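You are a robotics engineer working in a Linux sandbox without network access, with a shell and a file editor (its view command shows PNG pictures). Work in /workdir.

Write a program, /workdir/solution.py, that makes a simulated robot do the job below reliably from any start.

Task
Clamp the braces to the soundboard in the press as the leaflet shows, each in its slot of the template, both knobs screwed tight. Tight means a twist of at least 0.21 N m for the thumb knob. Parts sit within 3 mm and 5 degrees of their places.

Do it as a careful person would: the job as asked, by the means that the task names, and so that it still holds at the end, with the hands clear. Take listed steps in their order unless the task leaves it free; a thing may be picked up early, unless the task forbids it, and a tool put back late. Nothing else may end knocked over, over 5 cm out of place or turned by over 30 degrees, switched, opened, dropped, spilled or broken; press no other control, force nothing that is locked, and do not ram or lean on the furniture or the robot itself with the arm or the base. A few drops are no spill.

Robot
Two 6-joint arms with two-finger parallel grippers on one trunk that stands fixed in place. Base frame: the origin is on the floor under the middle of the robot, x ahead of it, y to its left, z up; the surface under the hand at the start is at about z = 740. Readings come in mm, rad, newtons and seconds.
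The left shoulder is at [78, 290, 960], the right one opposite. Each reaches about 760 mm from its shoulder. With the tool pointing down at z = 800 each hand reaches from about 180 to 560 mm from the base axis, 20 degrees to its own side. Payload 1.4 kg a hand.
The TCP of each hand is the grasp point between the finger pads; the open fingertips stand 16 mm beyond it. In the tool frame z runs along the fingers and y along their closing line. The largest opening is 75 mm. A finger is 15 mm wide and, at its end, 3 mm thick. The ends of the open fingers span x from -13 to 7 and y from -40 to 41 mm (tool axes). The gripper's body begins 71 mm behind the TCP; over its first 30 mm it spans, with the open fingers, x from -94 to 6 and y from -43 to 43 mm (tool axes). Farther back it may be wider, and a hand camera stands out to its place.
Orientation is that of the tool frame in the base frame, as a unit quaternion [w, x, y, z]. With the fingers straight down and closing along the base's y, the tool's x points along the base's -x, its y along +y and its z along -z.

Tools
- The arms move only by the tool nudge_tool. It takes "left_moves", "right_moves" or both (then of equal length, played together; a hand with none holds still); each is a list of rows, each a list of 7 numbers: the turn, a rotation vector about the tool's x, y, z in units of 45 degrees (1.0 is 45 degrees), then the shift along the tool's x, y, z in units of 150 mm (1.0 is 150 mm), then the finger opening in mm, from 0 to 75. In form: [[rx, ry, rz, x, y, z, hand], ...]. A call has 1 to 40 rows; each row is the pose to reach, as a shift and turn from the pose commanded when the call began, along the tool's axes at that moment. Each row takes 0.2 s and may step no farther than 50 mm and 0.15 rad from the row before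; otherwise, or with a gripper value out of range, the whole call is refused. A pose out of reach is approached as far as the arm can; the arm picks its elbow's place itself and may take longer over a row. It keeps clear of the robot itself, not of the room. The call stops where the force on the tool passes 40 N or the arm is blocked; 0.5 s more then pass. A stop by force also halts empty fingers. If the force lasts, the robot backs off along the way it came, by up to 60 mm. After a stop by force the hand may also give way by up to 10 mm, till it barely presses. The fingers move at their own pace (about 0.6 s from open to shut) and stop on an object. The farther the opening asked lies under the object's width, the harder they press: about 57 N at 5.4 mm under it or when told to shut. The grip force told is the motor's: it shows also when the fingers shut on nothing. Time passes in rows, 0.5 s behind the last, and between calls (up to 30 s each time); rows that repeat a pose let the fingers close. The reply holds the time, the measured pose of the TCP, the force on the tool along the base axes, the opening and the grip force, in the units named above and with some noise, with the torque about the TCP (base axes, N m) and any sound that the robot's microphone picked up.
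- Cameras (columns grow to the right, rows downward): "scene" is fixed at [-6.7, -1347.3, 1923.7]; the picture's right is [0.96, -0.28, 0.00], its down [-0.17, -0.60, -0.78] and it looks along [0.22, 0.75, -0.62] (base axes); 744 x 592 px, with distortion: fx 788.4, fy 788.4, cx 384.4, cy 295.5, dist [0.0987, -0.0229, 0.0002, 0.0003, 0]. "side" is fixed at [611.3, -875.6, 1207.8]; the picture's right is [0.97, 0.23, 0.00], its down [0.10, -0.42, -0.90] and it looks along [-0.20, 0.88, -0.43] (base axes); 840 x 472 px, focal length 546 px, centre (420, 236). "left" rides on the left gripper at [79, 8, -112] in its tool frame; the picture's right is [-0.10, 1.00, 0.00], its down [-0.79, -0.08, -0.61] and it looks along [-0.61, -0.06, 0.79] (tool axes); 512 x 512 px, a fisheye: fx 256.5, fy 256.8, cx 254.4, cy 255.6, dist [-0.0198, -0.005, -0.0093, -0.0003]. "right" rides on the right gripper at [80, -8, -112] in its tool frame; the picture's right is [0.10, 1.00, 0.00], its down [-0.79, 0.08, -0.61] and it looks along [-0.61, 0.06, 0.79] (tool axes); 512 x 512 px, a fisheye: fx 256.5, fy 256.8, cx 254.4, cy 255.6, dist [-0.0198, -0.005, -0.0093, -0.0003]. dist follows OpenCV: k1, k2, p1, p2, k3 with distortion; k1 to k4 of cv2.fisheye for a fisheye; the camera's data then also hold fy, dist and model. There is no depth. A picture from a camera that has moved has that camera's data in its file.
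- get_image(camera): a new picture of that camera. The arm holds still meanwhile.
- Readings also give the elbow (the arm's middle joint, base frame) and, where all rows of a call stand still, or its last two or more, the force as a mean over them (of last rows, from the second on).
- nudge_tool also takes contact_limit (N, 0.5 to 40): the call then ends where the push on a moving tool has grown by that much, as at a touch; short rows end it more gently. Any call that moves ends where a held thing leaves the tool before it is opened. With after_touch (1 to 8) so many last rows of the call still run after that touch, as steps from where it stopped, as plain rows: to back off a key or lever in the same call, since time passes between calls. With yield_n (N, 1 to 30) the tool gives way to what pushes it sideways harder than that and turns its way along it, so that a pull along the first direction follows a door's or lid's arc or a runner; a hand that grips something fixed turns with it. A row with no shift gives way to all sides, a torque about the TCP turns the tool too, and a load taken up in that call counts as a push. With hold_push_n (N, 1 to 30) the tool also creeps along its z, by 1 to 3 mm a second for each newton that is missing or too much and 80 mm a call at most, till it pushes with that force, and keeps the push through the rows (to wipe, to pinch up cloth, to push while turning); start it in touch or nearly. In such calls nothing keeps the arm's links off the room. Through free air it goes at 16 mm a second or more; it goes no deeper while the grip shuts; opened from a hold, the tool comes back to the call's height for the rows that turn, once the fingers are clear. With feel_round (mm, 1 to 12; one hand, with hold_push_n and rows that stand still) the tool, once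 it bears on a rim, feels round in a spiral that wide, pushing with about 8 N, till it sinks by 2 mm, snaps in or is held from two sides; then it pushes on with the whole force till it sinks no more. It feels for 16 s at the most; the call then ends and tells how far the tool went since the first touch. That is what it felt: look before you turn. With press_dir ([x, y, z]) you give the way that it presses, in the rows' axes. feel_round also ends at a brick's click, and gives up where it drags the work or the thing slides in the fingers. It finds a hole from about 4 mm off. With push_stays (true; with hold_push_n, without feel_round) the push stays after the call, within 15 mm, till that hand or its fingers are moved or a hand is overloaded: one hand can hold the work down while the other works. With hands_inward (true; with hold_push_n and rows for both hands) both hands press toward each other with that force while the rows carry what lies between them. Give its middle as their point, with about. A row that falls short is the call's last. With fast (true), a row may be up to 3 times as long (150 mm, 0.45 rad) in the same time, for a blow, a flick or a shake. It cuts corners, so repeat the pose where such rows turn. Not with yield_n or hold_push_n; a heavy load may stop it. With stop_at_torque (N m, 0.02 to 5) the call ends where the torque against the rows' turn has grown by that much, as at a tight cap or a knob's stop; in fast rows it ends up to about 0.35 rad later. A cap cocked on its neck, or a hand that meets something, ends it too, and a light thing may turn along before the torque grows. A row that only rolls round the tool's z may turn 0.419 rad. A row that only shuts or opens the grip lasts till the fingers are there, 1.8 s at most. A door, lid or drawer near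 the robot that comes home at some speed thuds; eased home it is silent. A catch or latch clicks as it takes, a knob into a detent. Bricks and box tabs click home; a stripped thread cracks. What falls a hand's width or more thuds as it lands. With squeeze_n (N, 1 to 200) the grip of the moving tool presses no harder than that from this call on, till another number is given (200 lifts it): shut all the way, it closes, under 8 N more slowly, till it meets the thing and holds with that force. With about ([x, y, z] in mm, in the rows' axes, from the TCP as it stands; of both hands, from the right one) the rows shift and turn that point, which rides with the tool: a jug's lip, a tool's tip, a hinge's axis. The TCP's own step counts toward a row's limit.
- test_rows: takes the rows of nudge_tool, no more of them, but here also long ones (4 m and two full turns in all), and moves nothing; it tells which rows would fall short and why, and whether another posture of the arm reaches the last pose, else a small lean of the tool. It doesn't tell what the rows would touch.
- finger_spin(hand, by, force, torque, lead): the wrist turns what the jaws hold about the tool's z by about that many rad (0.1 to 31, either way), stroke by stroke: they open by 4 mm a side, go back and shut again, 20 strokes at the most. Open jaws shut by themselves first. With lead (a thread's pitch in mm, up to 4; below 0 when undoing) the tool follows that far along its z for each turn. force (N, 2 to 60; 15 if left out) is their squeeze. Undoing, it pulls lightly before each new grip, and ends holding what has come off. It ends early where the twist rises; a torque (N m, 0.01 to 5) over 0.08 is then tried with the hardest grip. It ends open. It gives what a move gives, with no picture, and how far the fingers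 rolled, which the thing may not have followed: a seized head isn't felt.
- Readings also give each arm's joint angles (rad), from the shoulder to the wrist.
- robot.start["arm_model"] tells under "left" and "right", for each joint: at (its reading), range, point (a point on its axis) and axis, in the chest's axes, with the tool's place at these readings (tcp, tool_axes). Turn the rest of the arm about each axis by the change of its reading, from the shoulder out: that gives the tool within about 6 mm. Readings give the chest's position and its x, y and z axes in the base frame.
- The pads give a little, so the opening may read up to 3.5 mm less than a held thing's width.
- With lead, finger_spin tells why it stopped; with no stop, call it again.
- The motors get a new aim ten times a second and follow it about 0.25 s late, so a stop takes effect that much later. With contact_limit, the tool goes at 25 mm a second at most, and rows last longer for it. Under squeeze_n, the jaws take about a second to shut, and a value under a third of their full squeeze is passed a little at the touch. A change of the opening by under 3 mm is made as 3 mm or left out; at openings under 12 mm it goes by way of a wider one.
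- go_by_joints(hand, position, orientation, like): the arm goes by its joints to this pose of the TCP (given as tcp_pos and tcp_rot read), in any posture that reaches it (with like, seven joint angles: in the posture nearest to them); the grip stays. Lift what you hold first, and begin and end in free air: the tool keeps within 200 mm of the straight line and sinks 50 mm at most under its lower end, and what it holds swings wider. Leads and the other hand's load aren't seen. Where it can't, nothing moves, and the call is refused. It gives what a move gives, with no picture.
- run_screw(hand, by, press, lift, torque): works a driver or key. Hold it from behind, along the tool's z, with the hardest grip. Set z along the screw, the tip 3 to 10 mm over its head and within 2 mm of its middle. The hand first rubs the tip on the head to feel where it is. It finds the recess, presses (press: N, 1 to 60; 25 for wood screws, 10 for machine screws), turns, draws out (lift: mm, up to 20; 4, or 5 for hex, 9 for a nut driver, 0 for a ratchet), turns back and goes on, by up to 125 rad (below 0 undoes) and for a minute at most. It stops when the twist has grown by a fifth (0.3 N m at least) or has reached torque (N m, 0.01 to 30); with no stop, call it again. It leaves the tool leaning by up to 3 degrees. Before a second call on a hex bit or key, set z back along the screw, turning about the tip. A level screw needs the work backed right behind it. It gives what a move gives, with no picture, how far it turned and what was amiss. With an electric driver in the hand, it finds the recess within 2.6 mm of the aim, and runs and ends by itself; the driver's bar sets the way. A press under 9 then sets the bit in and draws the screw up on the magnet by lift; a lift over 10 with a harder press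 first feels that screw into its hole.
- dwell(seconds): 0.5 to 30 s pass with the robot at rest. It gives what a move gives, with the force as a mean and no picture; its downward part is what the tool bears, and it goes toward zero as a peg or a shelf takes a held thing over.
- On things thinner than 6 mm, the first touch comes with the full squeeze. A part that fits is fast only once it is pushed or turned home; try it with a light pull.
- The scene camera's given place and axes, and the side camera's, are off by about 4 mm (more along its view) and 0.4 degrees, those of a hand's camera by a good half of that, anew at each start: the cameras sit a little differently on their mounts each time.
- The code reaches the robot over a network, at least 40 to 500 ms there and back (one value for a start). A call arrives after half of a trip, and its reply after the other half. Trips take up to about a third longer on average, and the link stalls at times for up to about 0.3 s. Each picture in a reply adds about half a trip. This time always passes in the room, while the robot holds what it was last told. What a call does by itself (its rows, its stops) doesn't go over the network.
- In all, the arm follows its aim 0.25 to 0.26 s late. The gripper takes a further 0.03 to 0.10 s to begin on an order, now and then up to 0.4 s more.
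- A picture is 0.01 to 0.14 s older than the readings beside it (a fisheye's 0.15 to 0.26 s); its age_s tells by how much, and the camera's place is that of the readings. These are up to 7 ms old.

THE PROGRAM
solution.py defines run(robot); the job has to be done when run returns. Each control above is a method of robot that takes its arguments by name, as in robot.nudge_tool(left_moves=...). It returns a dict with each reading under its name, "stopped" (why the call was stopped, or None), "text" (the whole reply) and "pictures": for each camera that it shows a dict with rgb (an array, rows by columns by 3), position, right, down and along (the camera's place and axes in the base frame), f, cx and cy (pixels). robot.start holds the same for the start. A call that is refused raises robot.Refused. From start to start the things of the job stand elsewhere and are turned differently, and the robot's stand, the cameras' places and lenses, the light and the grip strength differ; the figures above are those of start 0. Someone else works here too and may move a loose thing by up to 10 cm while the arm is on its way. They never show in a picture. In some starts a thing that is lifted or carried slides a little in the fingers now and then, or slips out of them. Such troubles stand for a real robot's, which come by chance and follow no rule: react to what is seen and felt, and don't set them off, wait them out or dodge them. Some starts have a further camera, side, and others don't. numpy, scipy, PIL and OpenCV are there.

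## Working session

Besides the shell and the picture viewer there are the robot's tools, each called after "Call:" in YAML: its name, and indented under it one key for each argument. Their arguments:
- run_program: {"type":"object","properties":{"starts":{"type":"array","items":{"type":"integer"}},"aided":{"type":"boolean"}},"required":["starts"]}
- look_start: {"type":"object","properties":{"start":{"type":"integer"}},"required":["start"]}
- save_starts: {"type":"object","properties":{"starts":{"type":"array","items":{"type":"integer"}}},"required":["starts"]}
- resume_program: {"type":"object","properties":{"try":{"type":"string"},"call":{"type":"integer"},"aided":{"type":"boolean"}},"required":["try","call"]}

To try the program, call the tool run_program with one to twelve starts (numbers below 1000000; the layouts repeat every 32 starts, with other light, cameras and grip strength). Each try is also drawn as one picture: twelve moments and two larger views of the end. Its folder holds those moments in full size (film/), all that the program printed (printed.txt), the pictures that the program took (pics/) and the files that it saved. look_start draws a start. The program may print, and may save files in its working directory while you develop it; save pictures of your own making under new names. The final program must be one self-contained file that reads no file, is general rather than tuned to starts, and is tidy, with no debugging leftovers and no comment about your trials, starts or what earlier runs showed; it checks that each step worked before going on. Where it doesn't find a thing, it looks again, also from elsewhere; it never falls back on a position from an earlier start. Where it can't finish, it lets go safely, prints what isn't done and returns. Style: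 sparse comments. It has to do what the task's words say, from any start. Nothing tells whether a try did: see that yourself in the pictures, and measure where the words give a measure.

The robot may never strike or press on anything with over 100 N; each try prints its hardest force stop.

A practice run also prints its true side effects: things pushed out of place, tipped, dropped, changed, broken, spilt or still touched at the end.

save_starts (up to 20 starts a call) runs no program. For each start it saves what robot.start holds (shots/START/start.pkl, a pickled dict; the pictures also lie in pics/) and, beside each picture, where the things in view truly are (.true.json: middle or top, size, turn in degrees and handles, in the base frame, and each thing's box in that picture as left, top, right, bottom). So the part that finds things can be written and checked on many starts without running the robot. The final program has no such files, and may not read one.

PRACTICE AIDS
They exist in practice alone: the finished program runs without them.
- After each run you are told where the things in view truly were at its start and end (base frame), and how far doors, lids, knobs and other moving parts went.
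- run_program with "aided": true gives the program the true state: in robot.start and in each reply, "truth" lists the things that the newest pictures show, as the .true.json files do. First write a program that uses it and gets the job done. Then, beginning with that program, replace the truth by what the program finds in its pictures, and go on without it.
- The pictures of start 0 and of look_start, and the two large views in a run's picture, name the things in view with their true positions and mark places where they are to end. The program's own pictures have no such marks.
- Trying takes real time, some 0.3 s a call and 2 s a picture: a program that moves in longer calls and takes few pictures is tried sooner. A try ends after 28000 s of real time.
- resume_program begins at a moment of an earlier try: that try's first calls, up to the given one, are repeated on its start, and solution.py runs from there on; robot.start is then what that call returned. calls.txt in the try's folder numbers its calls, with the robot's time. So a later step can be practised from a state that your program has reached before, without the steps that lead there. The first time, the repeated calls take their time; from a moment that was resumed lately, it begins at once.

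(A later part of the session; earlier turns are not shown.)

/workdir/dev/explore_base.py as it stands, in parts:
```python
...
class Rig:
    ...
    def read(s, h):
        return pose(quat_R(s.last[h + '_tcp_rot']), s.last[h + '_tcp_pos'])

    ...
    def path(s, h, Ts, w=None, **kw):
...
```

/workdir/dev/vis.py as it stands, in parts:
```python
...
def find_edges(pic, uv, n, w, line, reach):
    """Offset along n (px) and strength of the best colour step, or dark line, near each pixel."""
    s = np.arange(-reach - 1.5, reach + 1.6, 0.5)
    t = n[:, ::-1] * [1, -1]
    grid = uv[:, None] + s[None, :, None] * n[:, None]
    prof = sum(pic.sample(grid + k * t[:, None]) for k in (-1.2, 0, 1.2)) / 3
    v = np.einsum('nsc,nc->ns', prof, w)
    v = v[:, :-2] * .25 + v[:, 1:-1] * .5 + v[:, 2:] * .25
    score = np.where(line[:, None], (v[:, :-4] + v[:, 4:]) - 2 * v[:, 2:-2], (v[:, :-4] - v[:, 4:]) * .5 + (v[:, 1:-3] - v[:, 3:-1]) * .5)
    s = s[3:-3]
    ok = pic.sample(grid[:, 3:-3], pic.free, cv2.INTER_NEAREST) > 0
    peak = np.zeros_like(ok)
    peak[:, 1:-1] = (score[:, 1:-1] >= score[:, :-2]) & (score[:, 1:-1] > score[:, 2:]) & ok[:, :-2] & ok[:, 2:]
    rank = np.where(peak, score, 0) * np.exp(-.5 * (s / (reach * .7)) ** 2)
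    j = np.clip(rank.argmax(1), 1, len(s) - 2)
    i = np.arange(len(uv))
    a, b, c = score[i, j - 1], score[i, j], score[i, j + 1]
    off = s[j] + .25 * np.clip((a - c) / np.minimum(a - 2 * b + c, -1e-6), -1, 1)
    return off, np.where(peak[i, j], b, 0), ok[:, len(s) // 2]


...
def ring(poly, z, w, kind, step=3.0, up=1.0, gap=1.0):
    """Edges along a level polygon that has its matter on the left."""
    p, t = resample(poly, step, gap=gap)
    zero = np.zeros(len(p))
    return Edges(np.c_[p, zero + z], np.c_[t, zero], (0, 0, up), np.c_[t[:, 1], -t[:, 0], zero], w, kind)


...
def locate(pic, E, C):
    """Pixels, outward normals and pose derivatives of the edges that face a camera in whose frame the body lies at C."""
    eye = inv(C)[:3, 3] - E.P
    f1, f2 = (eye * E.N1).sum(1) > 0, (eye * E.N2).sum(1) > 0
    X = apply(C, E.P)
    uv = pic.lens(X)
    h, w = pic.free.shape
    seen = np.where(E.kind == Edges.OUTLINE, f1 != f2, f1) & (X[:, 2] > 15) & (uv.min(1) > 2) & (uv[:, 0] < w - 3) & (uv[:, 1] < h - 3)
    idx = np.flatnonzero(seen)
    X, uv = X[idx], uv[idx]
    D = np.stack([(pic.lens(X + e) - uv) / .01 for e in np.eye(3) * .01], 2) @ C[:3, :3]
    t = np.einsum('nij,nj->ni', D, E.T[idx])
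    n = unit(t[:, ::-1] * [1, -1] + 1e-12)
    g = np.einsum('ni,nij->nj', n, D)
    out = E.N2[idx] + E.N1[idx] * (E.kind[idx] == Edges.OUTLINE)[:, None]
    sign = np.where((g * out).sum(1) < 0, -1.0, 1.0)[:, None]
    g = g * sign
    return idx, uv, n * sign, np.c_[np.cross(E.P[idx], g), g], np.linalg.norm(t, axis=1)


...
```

```bash
mkdir -p /workdir/src; cd /workdir; cat > src/a_geom.py <<'E'
"""Clamps the braces to the soundboard in the press, guided by the two hand cameras."""
import itertools

import cv2
import numpy as np
from scipy.interpolate import CubicSpline
from scipy.spatial.transform import Rotation

DEG = np.pi / 180
TABLE = 740.0
UP = np.array([0.0, 0.0, 1.0])


class Trouble(Exception):
    """A step that did not work out."""


# Geometry

def unit(v):
    v = np.asarray(v, float)
    return v / np.linalg.norm(v, axis=-1, keepdims=True)


def rot(v):
    return cv2.Rodrigues(np.array(v, float))[0]


def rvec(R):
    return Rotation.from_matrix(R).as_rotvec()


def rx(a):
    c, s = np.cos(a), np.sin(a)
    return np.array([[1, 0, 0], [0, c, -s], [0, s, c]])


def ry(a):
    c, s = np.cos(a), np.sin(a)
    return np.array([[c, 0, s], [0, 1, 0], [-s, 0, c]])


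def rz(a):
    c, s = np.cos(a), np.sin(a)
    return np.array([[c, -s, 0], [s, c, 0], [0, 0, 1]])


def pose(R=None, p=(0, 0, 0)):
    T = np.eye(4)
    if R is not None:
        T[:3, :3] = R
    T[:3, 3] = p
    return T


def shift(x=0.0, y=0.0, z=0.0):
    return pose(None, (x, y, z))


def flat(x=0.0, y=0.0, z=0.0, yaw=0.0):
    return pose(rz(yaw), (x, y, z))


def yaw_of(T):
    return np.arctan2(T[1, 0], T[0, 0])


def tilt_of(T):
    return np.arccos(np.clip(T[2, 2], -1, 1))


def inv(T):
    return pose(T[:3, :3].T, -T[:3, :3].T @ T[:3, 3])


def apply(T, P):
    return np.asarray(P, float) @ T[:3, :3].T + T[:3, 3]


def twist(x):
    return pose(rot(x[:3]), x[3:6])


def untwist(T):
    return np.r_[rvec(T[:3, :3]), T[:3, 3]]


def adjoint(T):
    """Carries a twist from the frame T to the frame that T is given in."""
    R, p = T[:3, :3], T[:3, 3]
    A = np.zeros((6, 6))
    A[:3, :3] = A[3:, 3:] = R
    A[3:, :3] = np.array([[0, -p[2], p[1]], [p[2], 0, -p[0]], [-p[1], p[0], 0]]) @ R
    return A


def spread(turn, move):
    """Covariance of a twist from deviations in degrees and mm."""
    return np.diag(np.r_[np.ones(3) * turn * DEG, np.ones(3) * move] ** 2)


def carried(cov, T):
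    A = adjoint(T)
    return A @ cov @ A.T


def apart(A, B):
    return float(np.linalg.norm(A[:2, 3] - B[:2, 3]))


def rect(a, b, x=0.0, y=0.0, turn=0.0):
    return np.array([[-a, -b], [a, -b], [a, b], [-a, b]]) / 2 @ rz(turn)[:2, :2].T + [x, y]


def circle(r, x=0.0, y=0.0, n=48):
    a = np.arange(n) * 2 * np.pi / n
    return np.c_[x + r * np.cos(a), y + r * np.sin(a)]


def lifted(poly, z):
    return np.c_[poly, np.full(len(poly), z)]


def resample(poly, step, gap=0.0):
    """Points along a closed polygon with their tangents, kept a gap away from its corners."""
    d = np.roll(poly, -1, 0) - poly
    seg = np.linalg.norm(d, axis=1)
    a, tan, seg = poly[seg > 1e-6], unit(d[seg > 1e-6]), seg[seg > 1e-6]
    ends = np.r_[0, np.cumsum(seg)]
    n = max(1, round(ends[-1] / step))
    s = (np.arange(n) + .5) * ends[-1] / n
    sharp = ends[:-1][(tan * np.roll(tan, 1, 0)).sum(1) < .8]
    if gap and len(sharp):
        s = s[np.abs(s[:, None] - np.r_[sharp, sharp + ends[-1]]).min(1) > gap]
    i = np.searchsorted(ends, s) - 1
    return a[i] + tan[i] * (s - ends[i])[:, None], tan[i]


# Arm kinematics

SIDE = {'left': 1, 'right': -1}
SHOULDER = {hand: np.array([60.0, 300.0 * side, 960.0]) for hand, side in SIDE.items()}
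UPPER, FORE, WRIST = 264.0, float(np.hypot(245, 60)), 74.0
CRANK = float(np.arctan2(60, 245))
TOOL = np.array([44.0, 0.0, 166.3])
Q_MIN = np.array([-2.583, -1.536, 0.035, -1.536, 0.035, -2.059]) + .02
Q_MAX = np.array([3.019, 2.059, 3.054, 1.536, 3.107, 2.059]) - .02
Q_MIN[2] = CRANK + .12
DOWN = np.diag([-1.0, 1.0, -1.0])


def chain(hand, q):
    """Tool pose, joint points and joint axes for six joint angles."""
    s = SIDE[hand]
    R = rz(-s * q[0])
    p0 = SHOULDER[hand]
    p1 = p0 + R[:, 0] * 20
    y = R[:, 1]
    R = R @ ry(q[1])
    p2 = p1 + R[:, 2] * UPPER
    R = R @ ry(q[2] - np.pi / 2)
    p3 = p2 + R @ [245, 0, 60]
    R = R @ ry(q[3] - np.pi / 2)
    p4 = p3 - R[:, 2] * WRIST
    roll = s * R[:, 0]
    R = R @ rx(s * (q[4] - np.pi / 2))
    spin = s * R[:, 2]
    R = R @ rz(s * q[5]) @ DOWN
    return pose(R, p4 + R @ TOOL), np.array([p0, p1, p2, p3, p4, p4]), np.array([-s * UP, y, y, y, roll, spin])


def joints(hand, T):
    """Joint angles for tool poses (any leading axes), and the mm of stretch that the arm has left."""
    s = SIDE[hand]
    R = T[..., :3, :3]
    w = T[..., :3, 3] - R @ TOOL - SHOULDER[hand]
    a = np.arctan2(w[..., 1], w[..., 0])
    c, n = np.cos(a)[..., None], np.sin(a)[..., None]
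    out, across = c * R[..., 0, :] + n * R[..., 1, :], c * R[..., 1, :] - n * R[..., 0, :]
    pitch = np.arctan2(-out[..., 2], -R[..., 2, 2])
    roll = np.arcsin(np.clip(across[..., 2], -1, 1))
    spin = np.arctan2(-across[..., 0], across[..., 1])
    u = np.hypot(w[..., 0], w[..., 1]) - 20 + WRIST * np.sin(pitch)
    v = w[..., 2] + WRIST * np.cos(pitch)
    d = np.hypot(u, v)
    bend = np.arccos(np.clip((d * d - UPPER ** 2 - FORE ** 2) / (2 * UPPER * FORE), -1, np.cos(.12)))
    lift = np.arctan2(u, v) - np.arctan2(FORE * np.sin(bend), UPPER + FORE * np.cos(bend))
    q = [-s * a, lift, bend + CRANK, pitch + np.pi - lift - bend - CRANK, np.pi / 2 + s * roll, s * spin]
    return np.stack(q, -1), UPPER + FORE - d


def screws(points, axes):
    return np.vstack([axes.T, np.cross(points, axes).T])
E
cat > src/b_vision.py <<'E'


# Pictures and edges

class Picture:
    """A fisheye picture. T is the camera's pose, cov its uncertainty, free the pixels that are not covered."""

    def __init__(self, data):
        self.img = np.ascontiguousarray(data['rgb'], np.float32)
        self.f = np.array([data['f'], data['fy']], float)
        self.c = np.array([data['cx'], data['cy']], float)
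        self.k = np.array(data['dist'], float)
        h, w = self.img.shape[:2]
        self.free = (np.hypot(*np.meshgrid(np.arange(w) - self.c[0], np.arange(h) - self.c[1])) < 1.02 * self.f[0]).astype(np.uint8)
        self.T, self.cov = np.eye(4), np.zeros((6, 6))

    def stretch(self, angle):
        u, k = np.minimum(angle, 1.3) ** 2, self.k
        return 1 + u * (k[0] + u * (k[1] + u * (k[2] + u * k[3])))

    def lens(self, P):
        r = np.hypot(P[:, 0], P[:, 1]) + 1e-9
        angle = np.arctan2(r, P[:, 2])
        return P[:, :2] * (angle * self.stretch(angle) / r)[:, None] * self.f + self.c

    def project(self, P):
        return self.lens(apply(inv(self.T), np.reshape(P, (-1, 3))))

    def on_plane(self, uv, z):
        d = (np.reshape(uv, (-1, 2)) - self.c) / self.f
        angle = r = np.hypot(d[:, 0], d[:, 1]) + 1e-9
        for _ in range(5):
            angle = r / self.stretch(angle)
        ray = np.c_[d * (np.sin(angle) / r)[:, None], np.cos(angle)] @ self.T[:3, :3].T
        return self.T[:3, 3] + ray * ((z - self.T[2, 3]) / np.minimum(ray[:, 2], -1e-3))[:, None]

    def sample(self, uv, img=None, mode=cv2.INTER_LINEAR):
        uv = np.asarray(uv, np.float32)
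        return cv2.remap(self.img if img is None else img, uv[..., 0], uv[..., 1], mode)

    def ortho(self, T, xs, ys):
        """Colours on a grid in the plane of T, and where they are seen."""
        X, Y = np.meshgrid(xs, ys)
        uv = self.project(apply(T, np.c_[X.ravel(), Y.ravel(), np.zeros(X.size)])).reshape(*X.shape, 2)
        return self.sample(uv), self.sample(uv, self.free, cv2.INTER_NEAREST) > 0

    def shadow(self, lumps, C, grow=0):
        """The pixels covered by convex lumps of points that lie at C in the camera's frame."""
        mask = np.zeros_like(self.free)
        for points in lumps:
            uv = np.clip(self.lens(apply(C, points)), -900, 1400)
            cv2.fillConvexPoly(mask, cv2.convexHull(np.round(uv * 8).astype(np.int32)), 1, shift=3)
        return cv2.dilate(mask, cv2.getStructuringElement(cv2.MORPH_ELLIPSE, (2 * grow + 1,) * 2))

    def without(self, mask):
        pic = object.__new__(Picture)
        pic.__dict__.update(self.__dict__, free=self.free & (mask == 0))
        return pic


class Edges:
    """Points on a body's edges: place, tangent, the normals of both faces, colour step and kind."""
    OUTLINE, MARK, LINE = range(3)

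    def __init__(self, P, T, N1, N2, w, kind):
        self.P, self.T, self.N1, self.N2, self.w = (np.broadcast_to(np.asarray(a, float), (len(P), 3)) for a in (P, T, N1, N2, w))
        self.kind = np.broadcast_to(kind, len(P))

    def fields(self):
        return self.P, self.T, self.N1, self.N2, self.w, self.kind

    def __add__(self, other):
        return Edges(*map(np.concatenate, zip(self.fields(), other.fields())))

    def __getitem__(self, keep):
        return Edges(*(a[keep] for a in self.fields()))

    def raised(self, z):
        return Edges(self.P + UP * z, *self.fields()[1:])


def ring(poly, z, w, kind=Edges.MARK, step=3.0, up=1.0):
    """Edges along a level polygon that has its matter on the left."""
    p, t = resample(poly, step, 1.0)
    return Edges(lifted(p, z), lifted(t, 0), UP * up, lifted(t[:, ::-1] * [1, -1], 0), w, kind)


def prism(poly, z0, z1, w, step=3.0):
    return ring(poly, z1, w, Edges.OUTLINE, step) + ring(poly, z0, w, Edges.OUTLINE, step, -1.0)


def stroke(a, b, n, facing, out, w, kind=Edges.MARK):
    return Edges(np.linspace(a, b, n), unit(np.subtract(b, a)), facing, out, w, kind)


def block(a, b, z0, z1, w, step=2.0):
    edges = prism(rect(a, b), z0, z1, w, step)
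    for x, y in rect(a, b):
        n = max(2, round((z1 - z0) / step) - 1)
        edges += stroke((x, y, z0 + 1.5), (x, y, z1 - 1.5), n, (np.sign(x), 0, 0), (0, np.sign(y), 0), w, Edges.OUTLINE)
    return edges


def locate(pic, E, C):
    """Indices, pixels, outward normals and pose derivatives of the edges that face the camera."""
    eye = inv(C)[:3, 3] - E.P
    one, two = (eye * E.N1).sum(1) > 0, (eye * E.N2).sum(1) > 0
    X = apply(C, E.P)
    uv = pic.lens(X)
    free = pic.sample(uv[None], pic.free, cv2.INTER_NEAREST)[0] > 0
    idx = np.flatnonzero(np.where(E.kind == Edges.OUTLINE, one != two, one) & free)
    X, uv = X[idx], uv[idx]
    D = np.stack([(pic.lens(X + e) - uv) / .01 for e in np.eye(3) * .01], 2) @ C[:3, :3]
    n = unit(np.einsum('nij,nj->ni', D, E.T[idx])[:, ::-1] * [1, -1] + 1e-12)
    g = np.einsum('ni,nij->nj', n, D)
    out = E.N2[idx] + E.N1[idx] * (E.kind[idx] == Edges.OUTLINE)[:, None]
    sign = np.where((g * out).sum(1) < 0, -1.0, 1.0)[:, None]
    return idx, uv, n * sign, np.c_[np.cross(E.P[idx], g), g] * sign


def find_edges(pic, uv, n, w, line, reach):
    """Offset along n and strength of the best colour step, or dark line, near each pixel."""
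    s = np.arange(-reach - 1.5, reach + 1.6, .5)
    grid = uv[:, None] + s[None, :, None] * n[:, None]
    along = n[:, None, ::-1] * [1, -1]
    v = np.einsum('nsc,nc->ns', sum(pic.sample(grid + k * along) for k in (-1.2, 0, 1.2)) / 3, w)
    v = v[:, :-2] * .25 + v[:, 1:-1] * .5 + v[:, 2:] * .25
    score = np.where(line[:, None], v[:, :-4] + v[:, 4:] - 2 * v[:, 2:-2], (v[:, :-4] + v[:, 1:-3] - v[:, 3:-1] - v[:, 4:]) / 2)
    s = s[3:-3]
    free = pic.sample(grid[:, 3:-3], pic.free, cv2.INTER_NEAREST) > 0
    peak = np.zeros_like(free)
    peak[:, 1:-1] = (score[:, 1:-1] >= score[:, :-2]) & (score[:, 1:-1] > score[:, 2:]) & free[:, :-2] & free[:, 2:]
    i = np.arange(len(uv))
    j = np.clip((np.where(peak, score, 0) * np.exp(-(s / reach) ** 2)).argmax(1), 1, len(s) - 2)
    a, b, c = score[i, j - 1], score[i, j], score[i, j + 1]
    return s[j] + .25 * np.clip((a - c) / np.minimum(a - 2 * b + c, -1e-6), -1, 1), np.where(peak[i, j], b, 0)


class Fit:
    """A body's pose C in the camera's frame, found from its edges; cov is the doubt about the guess, in the body's frame."""

    def __init__(self, pic, E, guess, cov, reach=None):
        self.C, self.info, self.cov, self.good, self.share = guess, np.zeros((6, 6)), cov, 0, 0.0
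        prior = np.linalg.inv(cov)
        idx, uv, n, J = locate(pic, E, guess)
        if len(idx) < 8:
            return
        if reach is None:
            reach = min(36, 2.5 * np.sqrt(np.einsum('ni,ij,nj->n', J, cov, J).mean()))
        for reach in [r for r in (36, 25, 16, 10, 6, 4) if r < reach * 1.3] + [3, 2]:
            idx, uv, n, J = locate(pic, E, self.C)
            if len(idx) < 8:
                return
            off, strength = find_edges(pic, uv, n, E.w[idx], E.kind[idx] == Edges.LINE, reach)
            so_far, x = untwist(inv(guess) @ self.C), np.zeros(6)
            for soft in (reach * .6, reach * .3, reach * .2, max(reach * .12, .4)):
                weight = (strength > 3) / (1 + ((off - J @ x) / soft) ** 2) ** 2 / max(soft, .7) ** 2
                info = (J.T * weight) @ J
                x = np.linalg.solve(info + prior, (J.T * weight) @ off - prior @ so_far)
            self.C = self.C @ twist(x)
        good = (strength > 3) & (np.abs(off - J @ x) < .8)
        self.info, self.cov = info, np.linalg.inv(info + prior)
        self.good, self.share = int(good.sum()), float(good.mean())
E
cat > src/c_shapes.py <<'E'


# The gripper

MOUNT = {'left': twist([-0.4965, -0.5479, 1.6022, 79.5, 7.6, -112.1]), 'right': twist([-0.5336, -0.4842, 1.4160, 79.7, -7.8, -112.2])}
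FINGER = np.array([[16, -3, 2.6], [6, -12, 4.5], [-12, -29, 8], [-36, -52, 18], [-45, -92, 22], [-71, -92, 25]])  # z, back edge, thickness


def box_points(low, high, step):
    axes = [np.linspace(a, b, max(2, round((b - a) / step) + 1)) for a, b in zip(low, high)]
    P = np.stack(np.meshgrid(*axes), -1).reshape(-1, 3)
    return P[(np.isclose(P, low) | np.isclose(P, high)).any(1)]


def finger_lumps(width):
    lumps = []
    for side in (1, -1):
        for a, b in zip(FINGER, FINGER[1:]):
            levels = np.linspace(a, b, 4)
            lumps.append(np.array([(x, side * (width / 2 + y), z) for z, back, thick in levels
                                   for x in np.linspace(back, 7, 4) for y in (0, thick)]))
    return lumps


BODY = [box_points((-94, -44, -101), (7, 44, -66), 15), box_points((-75, -30, -190), (-13, 30, -101), 30)]
CAMERA = box_points((66, -22, -138), (98, 22, -107), 15)


def finger_edges(width):
    edges = []
    for side in (1, -1):
        def at(x, y, z):
            return x, side * (width / 2 + y), z
        for a, b, n, out in ((at(6.7, 3.5, 11.5), at(6.7, 7.1, -9), 10, (0, side, 0)), (at(6.7, 11.7, -21.5), at(6.7, 23, -48.5), 10, (0, side, 0)),
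                             (at(6.7, .6, 15.2), at(6.7, 1.4, 15.2), 3, UP), (at(-18, 0, -1), at(-38, 1.55, -21.6), 8, (0, -side, 0))):
            edges.append(stroke(a, b, n, (.6, 0, -.8), out, (-.3, -.6, -.1)))
    return sum(edges[1:], edges[0])


def pointing(heading, tilt=0.0, lean=0.0):
    """Tool axes: fingers down with the camera behind, tipped ahead by tilt and to the left by lean."""
    return rz(heading) @ ry(-tilt) @ rx(lean) @ DOWN


# The things

def eared(a, b, r, tip, half, ear_r):
    """Outline of a plate with round corners and an ear at each end."""
    arc = circle(1, n=24)[:7]
    quarter = np.vstack([[tip - ear_r, half - ear_r] + ear_r * arc, [a, half], [a - r, b - r] + r * arc])
    upper = np.vstack([quarter, quarter[::-1] * [-1, 1]])
    return np.vstack([upper, -upper])


def guitar(inset):
    radii = np.array([118.1, 118.8, 119.4, 118.8, 114.2, 102.8, 85.3, 67.8, 59.8, 56.1, 55.1, 56.1, 59.5, 66.1, 75.0, 86.4, 97.8,
                      107.8, 115.5, 120.8, 122.9, 122.3, 120.6, 119.2, 118.5]) - inset
    radii = np.r_[radii, radii[-2::-1]]
    spline = CubicSpline(np.linspace(0, 240, len(radii)), radii, bc_type='periodic')
    return spline(np.arange(240))[:, None] * circle(1, n=240)


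def tabbed(body, tip, half):
    upper = body[body[:, 1] > half + 1.5]
    upper = np.vstack([[tip, half], [upper[0, 0], half], upper, [upper[-1, 0], half], [-tip, half]])
    return np.vstack([upper, upper[::-1] * [1, -1]])


def slices(outline, z0, z1, step=12.0):
    """A plate cut into convex lumps."""
    p = np.vstack([resample(outline, 2.0)[0], outline])
    cuts = np.linspace(p[:, 0].min(), p[:, 0].max(), 2 + int(np.ptp(p[:, 0]) / step))
    strips = [p[(p[:, 0] >= a - 1) & (p[:, 0] <= b + 1)] for a, b in zip(cuts, cuts[1:])]
    return [np.vstack([lifted(s, z0), lifted(s, z1)]) for s in strips]


class Shape:
    """Edges to fit, lumps that hide what is behind, and boxes (x, y, half length, half width, top) to keep clear of."""

    def __init__(self, name, edges, lumps, boxes, outline, top, holes=()):
        self.name, self.edges, self.lumps, self.boxes = name, edges, lumps, np.array(boxes, float)
        self.outline, self.top, self.holes = outline, top, holes


STUD, STUD_TOP = 131.0, 45.0
WOOD, PALE = (1, -1, 0), (.7, -.3, 0)
SOUND_HOLE = circle(23, 46)
STUD_HOLES = [circle(4.2, STUD), circle(4.2, -STUD)]
SLOTS = {'cross brace': [flat(88, 0, 0, 90 * DEG), flat(10, 0, 0, 90 * DEG)],
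         'fan brace': [flat(-45, 0), flat(-45, -34, 0, 7 * DEG), flat(-45, 34, 0, -7 * DEG)],
         'tail block': [flat(-100, 0, 0, 90 * DEG)]}
SIZES = {'cross brace': (88, 9, 16), 'fan brace': (68, 7, 16), 'tail block': (40, 16, 16)}


def press_shape():
    outline = rect(328, 184)
    edges = prism(outline, -20.6, 0, WOOD, 4) + ring(SOUND_HOLE, 0, (-.4, -.2, 0)) + ring(guitar(0), 0, (.4, .3, 0), Edges.LINE)
    boxes = [(0, 0, 164, 92, 0)] + [(s * x, 0, a, b, top) for s in (1, -1) for x, a, b, top in ((STUD, 4, 4, STUD_TOP), (154, 7, 21, 18))]
    return Shape('press', edges, slices(outline, -21, 0, 40), boxes, outline, 0, [SOUND_HOLE])


def board_shape():
    outline = tabbed(guitar(.3), 144, 14.1)
    edges = prism(outline, 0, 2, PALE) + ring(circle(22.7, 46)[::-1], 2, (.4, .2, 0), step=2.5)
    for hole in STUD_HOLES:
        edges += ring(hole[::-1], 2, (.5, 0, 0), step=1.5)
    return Shape('soundboard', edges, slices(outline, 0, 2), [(0, 0, 120, 85, 2), (0, 0, 144, 14, 2)], outline, 2, [SOUND_HOLE])


def template_shape():
    outline = eared(112, 60, 12.8, 144, 15.2, 5.5)
    holes = [SOUND_HOLE] + [rect(SIZES[name][0] + 1, SIZES[name][1] + 1, *S[:2, 3], yaw_of(S)) for name in SLOTS for S in SLOTS[name]]
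    edges = prism(outline, 1.5, 6.5, WOOD)
    for hole in holes + STUD_HOLES:
        edges += prism(hole[::-1], 1.5, 6.5, WOOD, 2.5)
    return Shape('template', edges, slices(outline, 0, 7), [(0, 0, 112, 60, 7), (0, 0, 144, 15, 7)], outline, 7, holes)


def caul_shape():
    outline, haze = eared(117, 50, 12.6, 160, 17, 5), (.8, -.5, .6)
    edges = ring(outline, 8.4, haze) + block(168, 20, 8, 33, (1, -.5, -.5), 3)
    for hole in STUD_HOLES:
        edges += ring(hole[::-1], 8.4, haze, step=1.5)
    boxes = [(0, 0, 117, 50, 8), (0, 0, 160, 17, 8), (0, 0, 84, 10, 34)]
    return Shape('caul', edges, slices(rect(168, 20), 8, 34, 30), boxes, rect(168, 20), 30)


PRESS, BOARD, TEMPLATE, CAUL = press_shape(), board_shape(), template_shape(), caul_shape()
E
cat > src/d_arm.py <<'E'


# The arms

class Model:
    """Where a hand truly is: the read chain with a displaced base, joint offsets, sag, gains and a camera mount."""
    DOUBT = np.r_[np.array([1, 1, 2]) * DEG, 8, 8, 8, np.array([2.5] * 5 + [1, 1, 4, 4] + [.2] * 6 + [.2] * 3) * DEG, .7, .7, .7]
    PLAY = np.array([.13, .04, .04, .06, .13, .13]) * DEG

    def __init__(self, hand):
        self.hand, self.mount = hand, MOUNT[hand]
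        self.par, self.cov = np.zeros(len(self.DOUBT)), np.diag(self.DOUBT ** 2)

    def terms(self, q):
        T, p, axes = chain(self.hand, q)
        centres = np.array([(p[1] + p[2]) / 2, (p[2] + p[3]) / 2, p[3], p[4] + 40 * T[:3, 2]])
        masses = np.array([[1.2, 1, .4, 1], [0, 1, .4, 1], [0, 0, 0, 1], [0, 0, 0, 1]]) / 1000
        arms = centres[None] - p[1:5, None]
        load = ((axes[1:5, 1:2] * arms[..., 0] - axes[1:5, 0:1] * arms[..., 1]) * masses).sum(1)
        return np.c_[np.eye(6)[:, 1:], np.eye(6)[:, 1:5] * load, np.diag(q - [0, .8, 1.3, .7, 1.57, 0])]

    def chain(self, q):
        T, p, axes = chain(self.hand, q + self.terms(q) @ self.par[6:-6])
        base = shift(*SHOULDER[self.hand]) @ twist(self.par[:6]) @ shift(*-SHOULDER[self.hand])
        return base @ T, screws(apply(base, p), axes @ base[:3, :3].T)

    def tool(self, q):
        return self.chain(q)[0]

    def eye(self):
        return self.mount @ twist(self.par[-6:])

    def camera(self, q):
        """The camera's pose, its derivatives by the parameters, and its scatter from play, as twists in the room."""
        T, S = self.chain(q)
        T = T @ self.eye()
        J = np.c_[adjoint(shift(*SHOULDER[self.hand])), S @ self.terms(q), adjoint(T)]
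        return T, J, (S * self.PLAY ** 2) @ S.T + carried(spread(.04, .2), T)

    def solve(self, T):
        """The joint readings at which the tool is at T, or as near as the arm gets."""
        q = np.clip(joints(self.hand, T)[0], Q_MIN, Q_MAX)
        for _ in range(3):
            q = np.clip(joints(self.hand, T @ inv(self.tool(q)) @ chain(self.hand, q)[0])[0], Q_MIN, Q_MAX)
        return q


def calibrate(models, views, press):
    """Fits both arms' models and the press's place to views (hand, joints, fit, z); those with a z only tell level and height."""
    n = len(Model.DOUBT)
    prior = np.diag(np.r_[Model.DOUBT, Model.DOUBT, .3, 100, 100] ** -2.0)
    for _ in range(3):
        H, g = prior.copy(), -prior @ np.r_[models['left'].par, models['right'].par, 0, 0, 0]
        for hand, q, fit, z in views:
            T, J, scatter = models[hand].camera(q)
            seen = T @ fit.C
            X = press if z is None else flat(*seen[:2, 3], z, yaw_of(seen))
            A = adjoint(inv(X))
            cov = A @ scatter @ A.T + np.linalg.inv(fit.info + np.linalg.inv(spread(20, 200)))
            if z is not None:
                cov += spread(np.array([.15, .15, 60]), [500, 500, .6])
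            D = np.zeros((6, 2 * n + 3))
            D[:, (0 if hand == 'left' else n):][:, :n] = A @ J
            D[2:5, -3:] = -np.eye(3) * (z is None)
            r, W = untwist(inv(X) @ seen), np.linalg.inv(cov)
            predicted = cov + A @ J @ models[hand].cov @ J.T @ A.T
            W /= max(1, r @ np.linalg.solve(predicted, r) / 20)
            H += D.T @ W @ D
            g -= D.T @ W @ r
        cov = np.linalg.inv(H)
        x = cov @ g
        for hand, at in (('left', 0), ('right', n)):
            models[hand].par += x[at:at + n]
        press = press @ flat(x[-2], x[-1], 0, x[-3])
    cov = np.linalg.inv(H[:-3, :-3])
    models['left'].cov, models['right'].cov = cov[:n, :n], cov[n:, n:]
    return press
E
cat > dev/e.py <<'E'
import os,pickle,glob,json,time,copy
_root=os.path.dirname(os.path.dirname(os.path.abspath(__file__)))
for _f in sorted(glob.glob(_root+'/src/*.py')): exec(compile(open(_f).read(),_f,'exec'))
exec(open(_root+'/dev/plot.py').read())
np.set_printoptions(precision=2,suppress=True,linewidth=170)
def grid(ims,cols,out,size=None):
    ims=[np.clip(i,0,255).astype(np.uint8) for i in ims]
    if size: ims=[cv2.resize(i,size,interpolation=cv2.INTER_AREA if size[0]<i.shape[1] else cv2.INTER_CUBIC) for i in ims]
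    h,w=max(i.shape[0] for i in ims),max(i.shape[1] for i in ims); rows=(len(ims)+cols-1)//cols
    W=np.zeros((rows*h,cols*w,3),np.uint8)
    for k,i in enumerate(ims): W[(k//cols)*h:(k//cols)*h+i.shape[0],(k%cols)*w:(k%cols)*w+i.shape[1]]=i
    cv2.imwrite(out,W[...,::-1])
def draw(pic,items,k=2,gain=1.4,mask=False,label=''):
    im=pic.img*gain
    if mask: im=im*(.6+.4*pic.free[...,None])+(1-pic.free[...,None])*[0,0,50]
    im=cv2.resize(np.clip(im,0,255).astype(np.uint8),None,fx=k,fy=k,interpolation=cv2.INTER_CUBIC)
    for E,C in items:
        idx,uv,n,J=locate(pic,E,C)
        if not len(idx): continue
        off,st=find_edges(pic,uv,n,E.w[idx],E.kind[idx]==2,2)
        for p,o,f in zip(uv,off,st>3):
            cv2.circle(im,tuple(int(round(v*4)) for v in (p+.5)*k-.5),3,(0,255,0) if f and abs(o)<.8 else (255,0,255),-1,cv2.LINE_AA,2)
    im=im[::-1,::-1].copy()
    if label: cv2.putText(im,label,(5,18),0,.55,(255,255,0),2)
    return im
E
cat > t13.py <<'E'
import sys; sys.path.insert(0,'dev')
from e import *
def loadold(run):
    L=pickle.load(open(f'runs/{run}/log.pkl','rb')); out=[]
    for t,r,c in L:
        if t.startswith('pic'):
            cam=t.split(':')[1]
            if cam in SIDE:
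                d=r['pictures'][cam]; p=Picture(d); p.hand=cam; p.q=np.array(last[cam+'_joint angles'])[[0,1,3,4,5,6]]; out.append(p)
        elif 'left_tcp_pos' in r: last=r
    return out
if __name__=='__main__':
  q=np.array([.3,.5,1.2,.9,1.4,.4])
  for h in SIDE: print(joints(h,chain(h,q)[0]))
  for run in ('004_start2','004_start23'):
    P=loadold(run); models={h:Model(h) for h in SIDE}; press=flat(485,40,764,np.pi/2)
    for h in SIDE:
        F=[Fit(p,finger_edges(75),inv(MOUNT[h]),carried(spread(.2,1.7),MOUNT[h])) for p in P if p.hand==h]
        X=np.array([untwist(MOUNT[h]@f.C) for f in F if f.share>.7]); print(h,len(X),np.median(X,0)*([57.3]*3+[1]*3),X.std(0)*([57.3]*3+[1]*3))
        models[h].mount=inv(inv(MOUNT[h])@twist(np.median(X,0)))
    views=[]; t0=time.time()
    for p in P:
        m=models[p.hand]; p.free&=1-p.shadow(finger_lumps(75)+BODY,inv(m.mount),2)
        T,J,sc=m.camera(p.q); cov=carried(J@m.cov@J.T+sc,inv(press))+spread([.01,.01,.3],[1,1,.1]*np.ones(3)) if False else carried(J@m.cov@J.T+sc,inv(press))+spread(.05,.3)
        f=Fit(p,PRESS.edges,inv(T)@press,cov)
        if f.share>.6 and f.good>150:
            views.append((p.hand,p.q,f,None)); p.fit=f
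            if len(views)<60: press=calibrate(models,views,press)
    print(run,len(views),len(P),untwist(press),time.time()-t0)
    for h in SIDE: print(models[h].par/np.where(Model.DOUBT<.2,DEG,1))
    for k in (3,5,7,10,30):
        E=[]
        for trial in range(4):
            rng=np.random.default_rng(trial); ms={h:Model(h) for h in SIDE}; tr=[]
            for h in SIDE:
                ms[h].mount=models[h].mount; V=[v for v in views if v[0]==h]; tr+=[V[i] for i in rng.permutation(len(V))[:k]]
            pr=calibrate(ms,tr,calibrate(ms,tr,flat(485,40,764,np.pi/2)))
            for v in views:
                if k==30 or not any(v is t for t in tr):
                    Tm=ms[v[0]].tool(v[1]); Tv=pr@inv(v[2].C)@inv(ms[v[0]].eye()); E.append(np.r_[rvec(Tm[:3,:3]@Tv[:3,:3].T)/DEG,Tm[:3,3]-Tv[:3,3]])
        print(k,np.sqrt(np.mean(np.square(E),0)))
  grid([draw(p,[(PRESS.edges,p.fit.C)],1.5,mask=True) for p in P if hasattr(p,'fit')][::30],2,'v1.png')
E
python3 t13.py
```

```text
(array([0.3, 0.5, 1.2, 0.9, 1.4, 0.4]), np.float64(58.2851667290102))
(array([0.3, 0.5, 1.2, 0.9, 1.4, 0.4]), np.float64(58.2851667290102))
left 34 [ 0.08  0.    0.02 -0.6  -1.9   3.12] [0.02 0.02 0.01 0.04 0.03 0.11]
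right 34 [-0.01  0.02 -0.01 -1.46  0.92  2.72] [0.02 0.02 0.02 0.06 0.03 0.19]
004_start2 64 68 [  0.     0.     1.58 480.1   43.51 764.  ] 2.309314727783203
[-0.04 -0.9   0.22  2.35 -0.9  -6.07 -0.58  0.14  3.19  1.07  2.14  0.89 -0.66  5.93  5.35 -0.13 -0.    0.2  -0.09 -0.36 -0.12 -0.07  0.09 -0.    0.24  0.04 -0.44]
[ 0.08 -1.36  1.31 -2.35  0.9  -5.72  0.32  0.48  0.32  1.37 -3.12  0.29 -1.36  4.97  2.62 -0.2   0.12  0.1  -0.06 -0.17 -0.05 -0.19 -0.01 -0.02 -0.05  0.46 -0.42]
3 [0.22 0.21 0.24 1.01 1.46 1.1 ]
5 [0.16 0.17 0.24 1.   1.29 0.91]
7 [0.13 0.13 0.21 0.91 1.31 0.74]
10 [0.12 0.12 0.19 0.83 1.21 0.7 ]
30 [0.09 0.09 0.16 0.66 1.02 0.59]
left 34 [ 0.06  0.05 -0.03 -0.66  0.32  1.34] [0.02 0.02 0.01 0.04 0.02 0.13]
right 34 [ 0.08 -0.1  -0.06 -0.43  0.78 -0.98] [0.02 0.02 0.01 0.05 0.04 0.11]
004_start23 65 68 [  0.     0.     1.54 484.1   27.58 764.  ] 2.3163645267486572
[ 0.23 -1.12 -0.87 -3.14  4.47 -0.87  0.11 -0.19 -2.04 -3.32 -0.36  0.65  0.1   5.03  5.26 -0.06 -0.08  0.15  0.08 -0.35 -0.1  -0.24  0.14  0.11 -0.02 -0.06 -0.69]
[-0.05 -1.25 -1.18  3.14 -4.47 -5.64  0.94  0.27  3.9  -0.3   2.16 -0.   -0.75  2.44  2.32 -0.28  0.14 -0.01  0.07 -0.15 -0.02 -0.07  0.06  0.13 -0.3   0.53 -0.11]
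3 [0.21 0.19 0.2  1.41 1.61 0.92]
5 [0.17 0.14 0.19 0.99 1.36 0.81]
7 [0.13 0.14 0.19 0.98 1.33 0.72]
10 [0.12 0.13 0.18 0.98 1.26 0.68]
30 [0.08 0.1  0.15 0.72 1.09 0.52]
```

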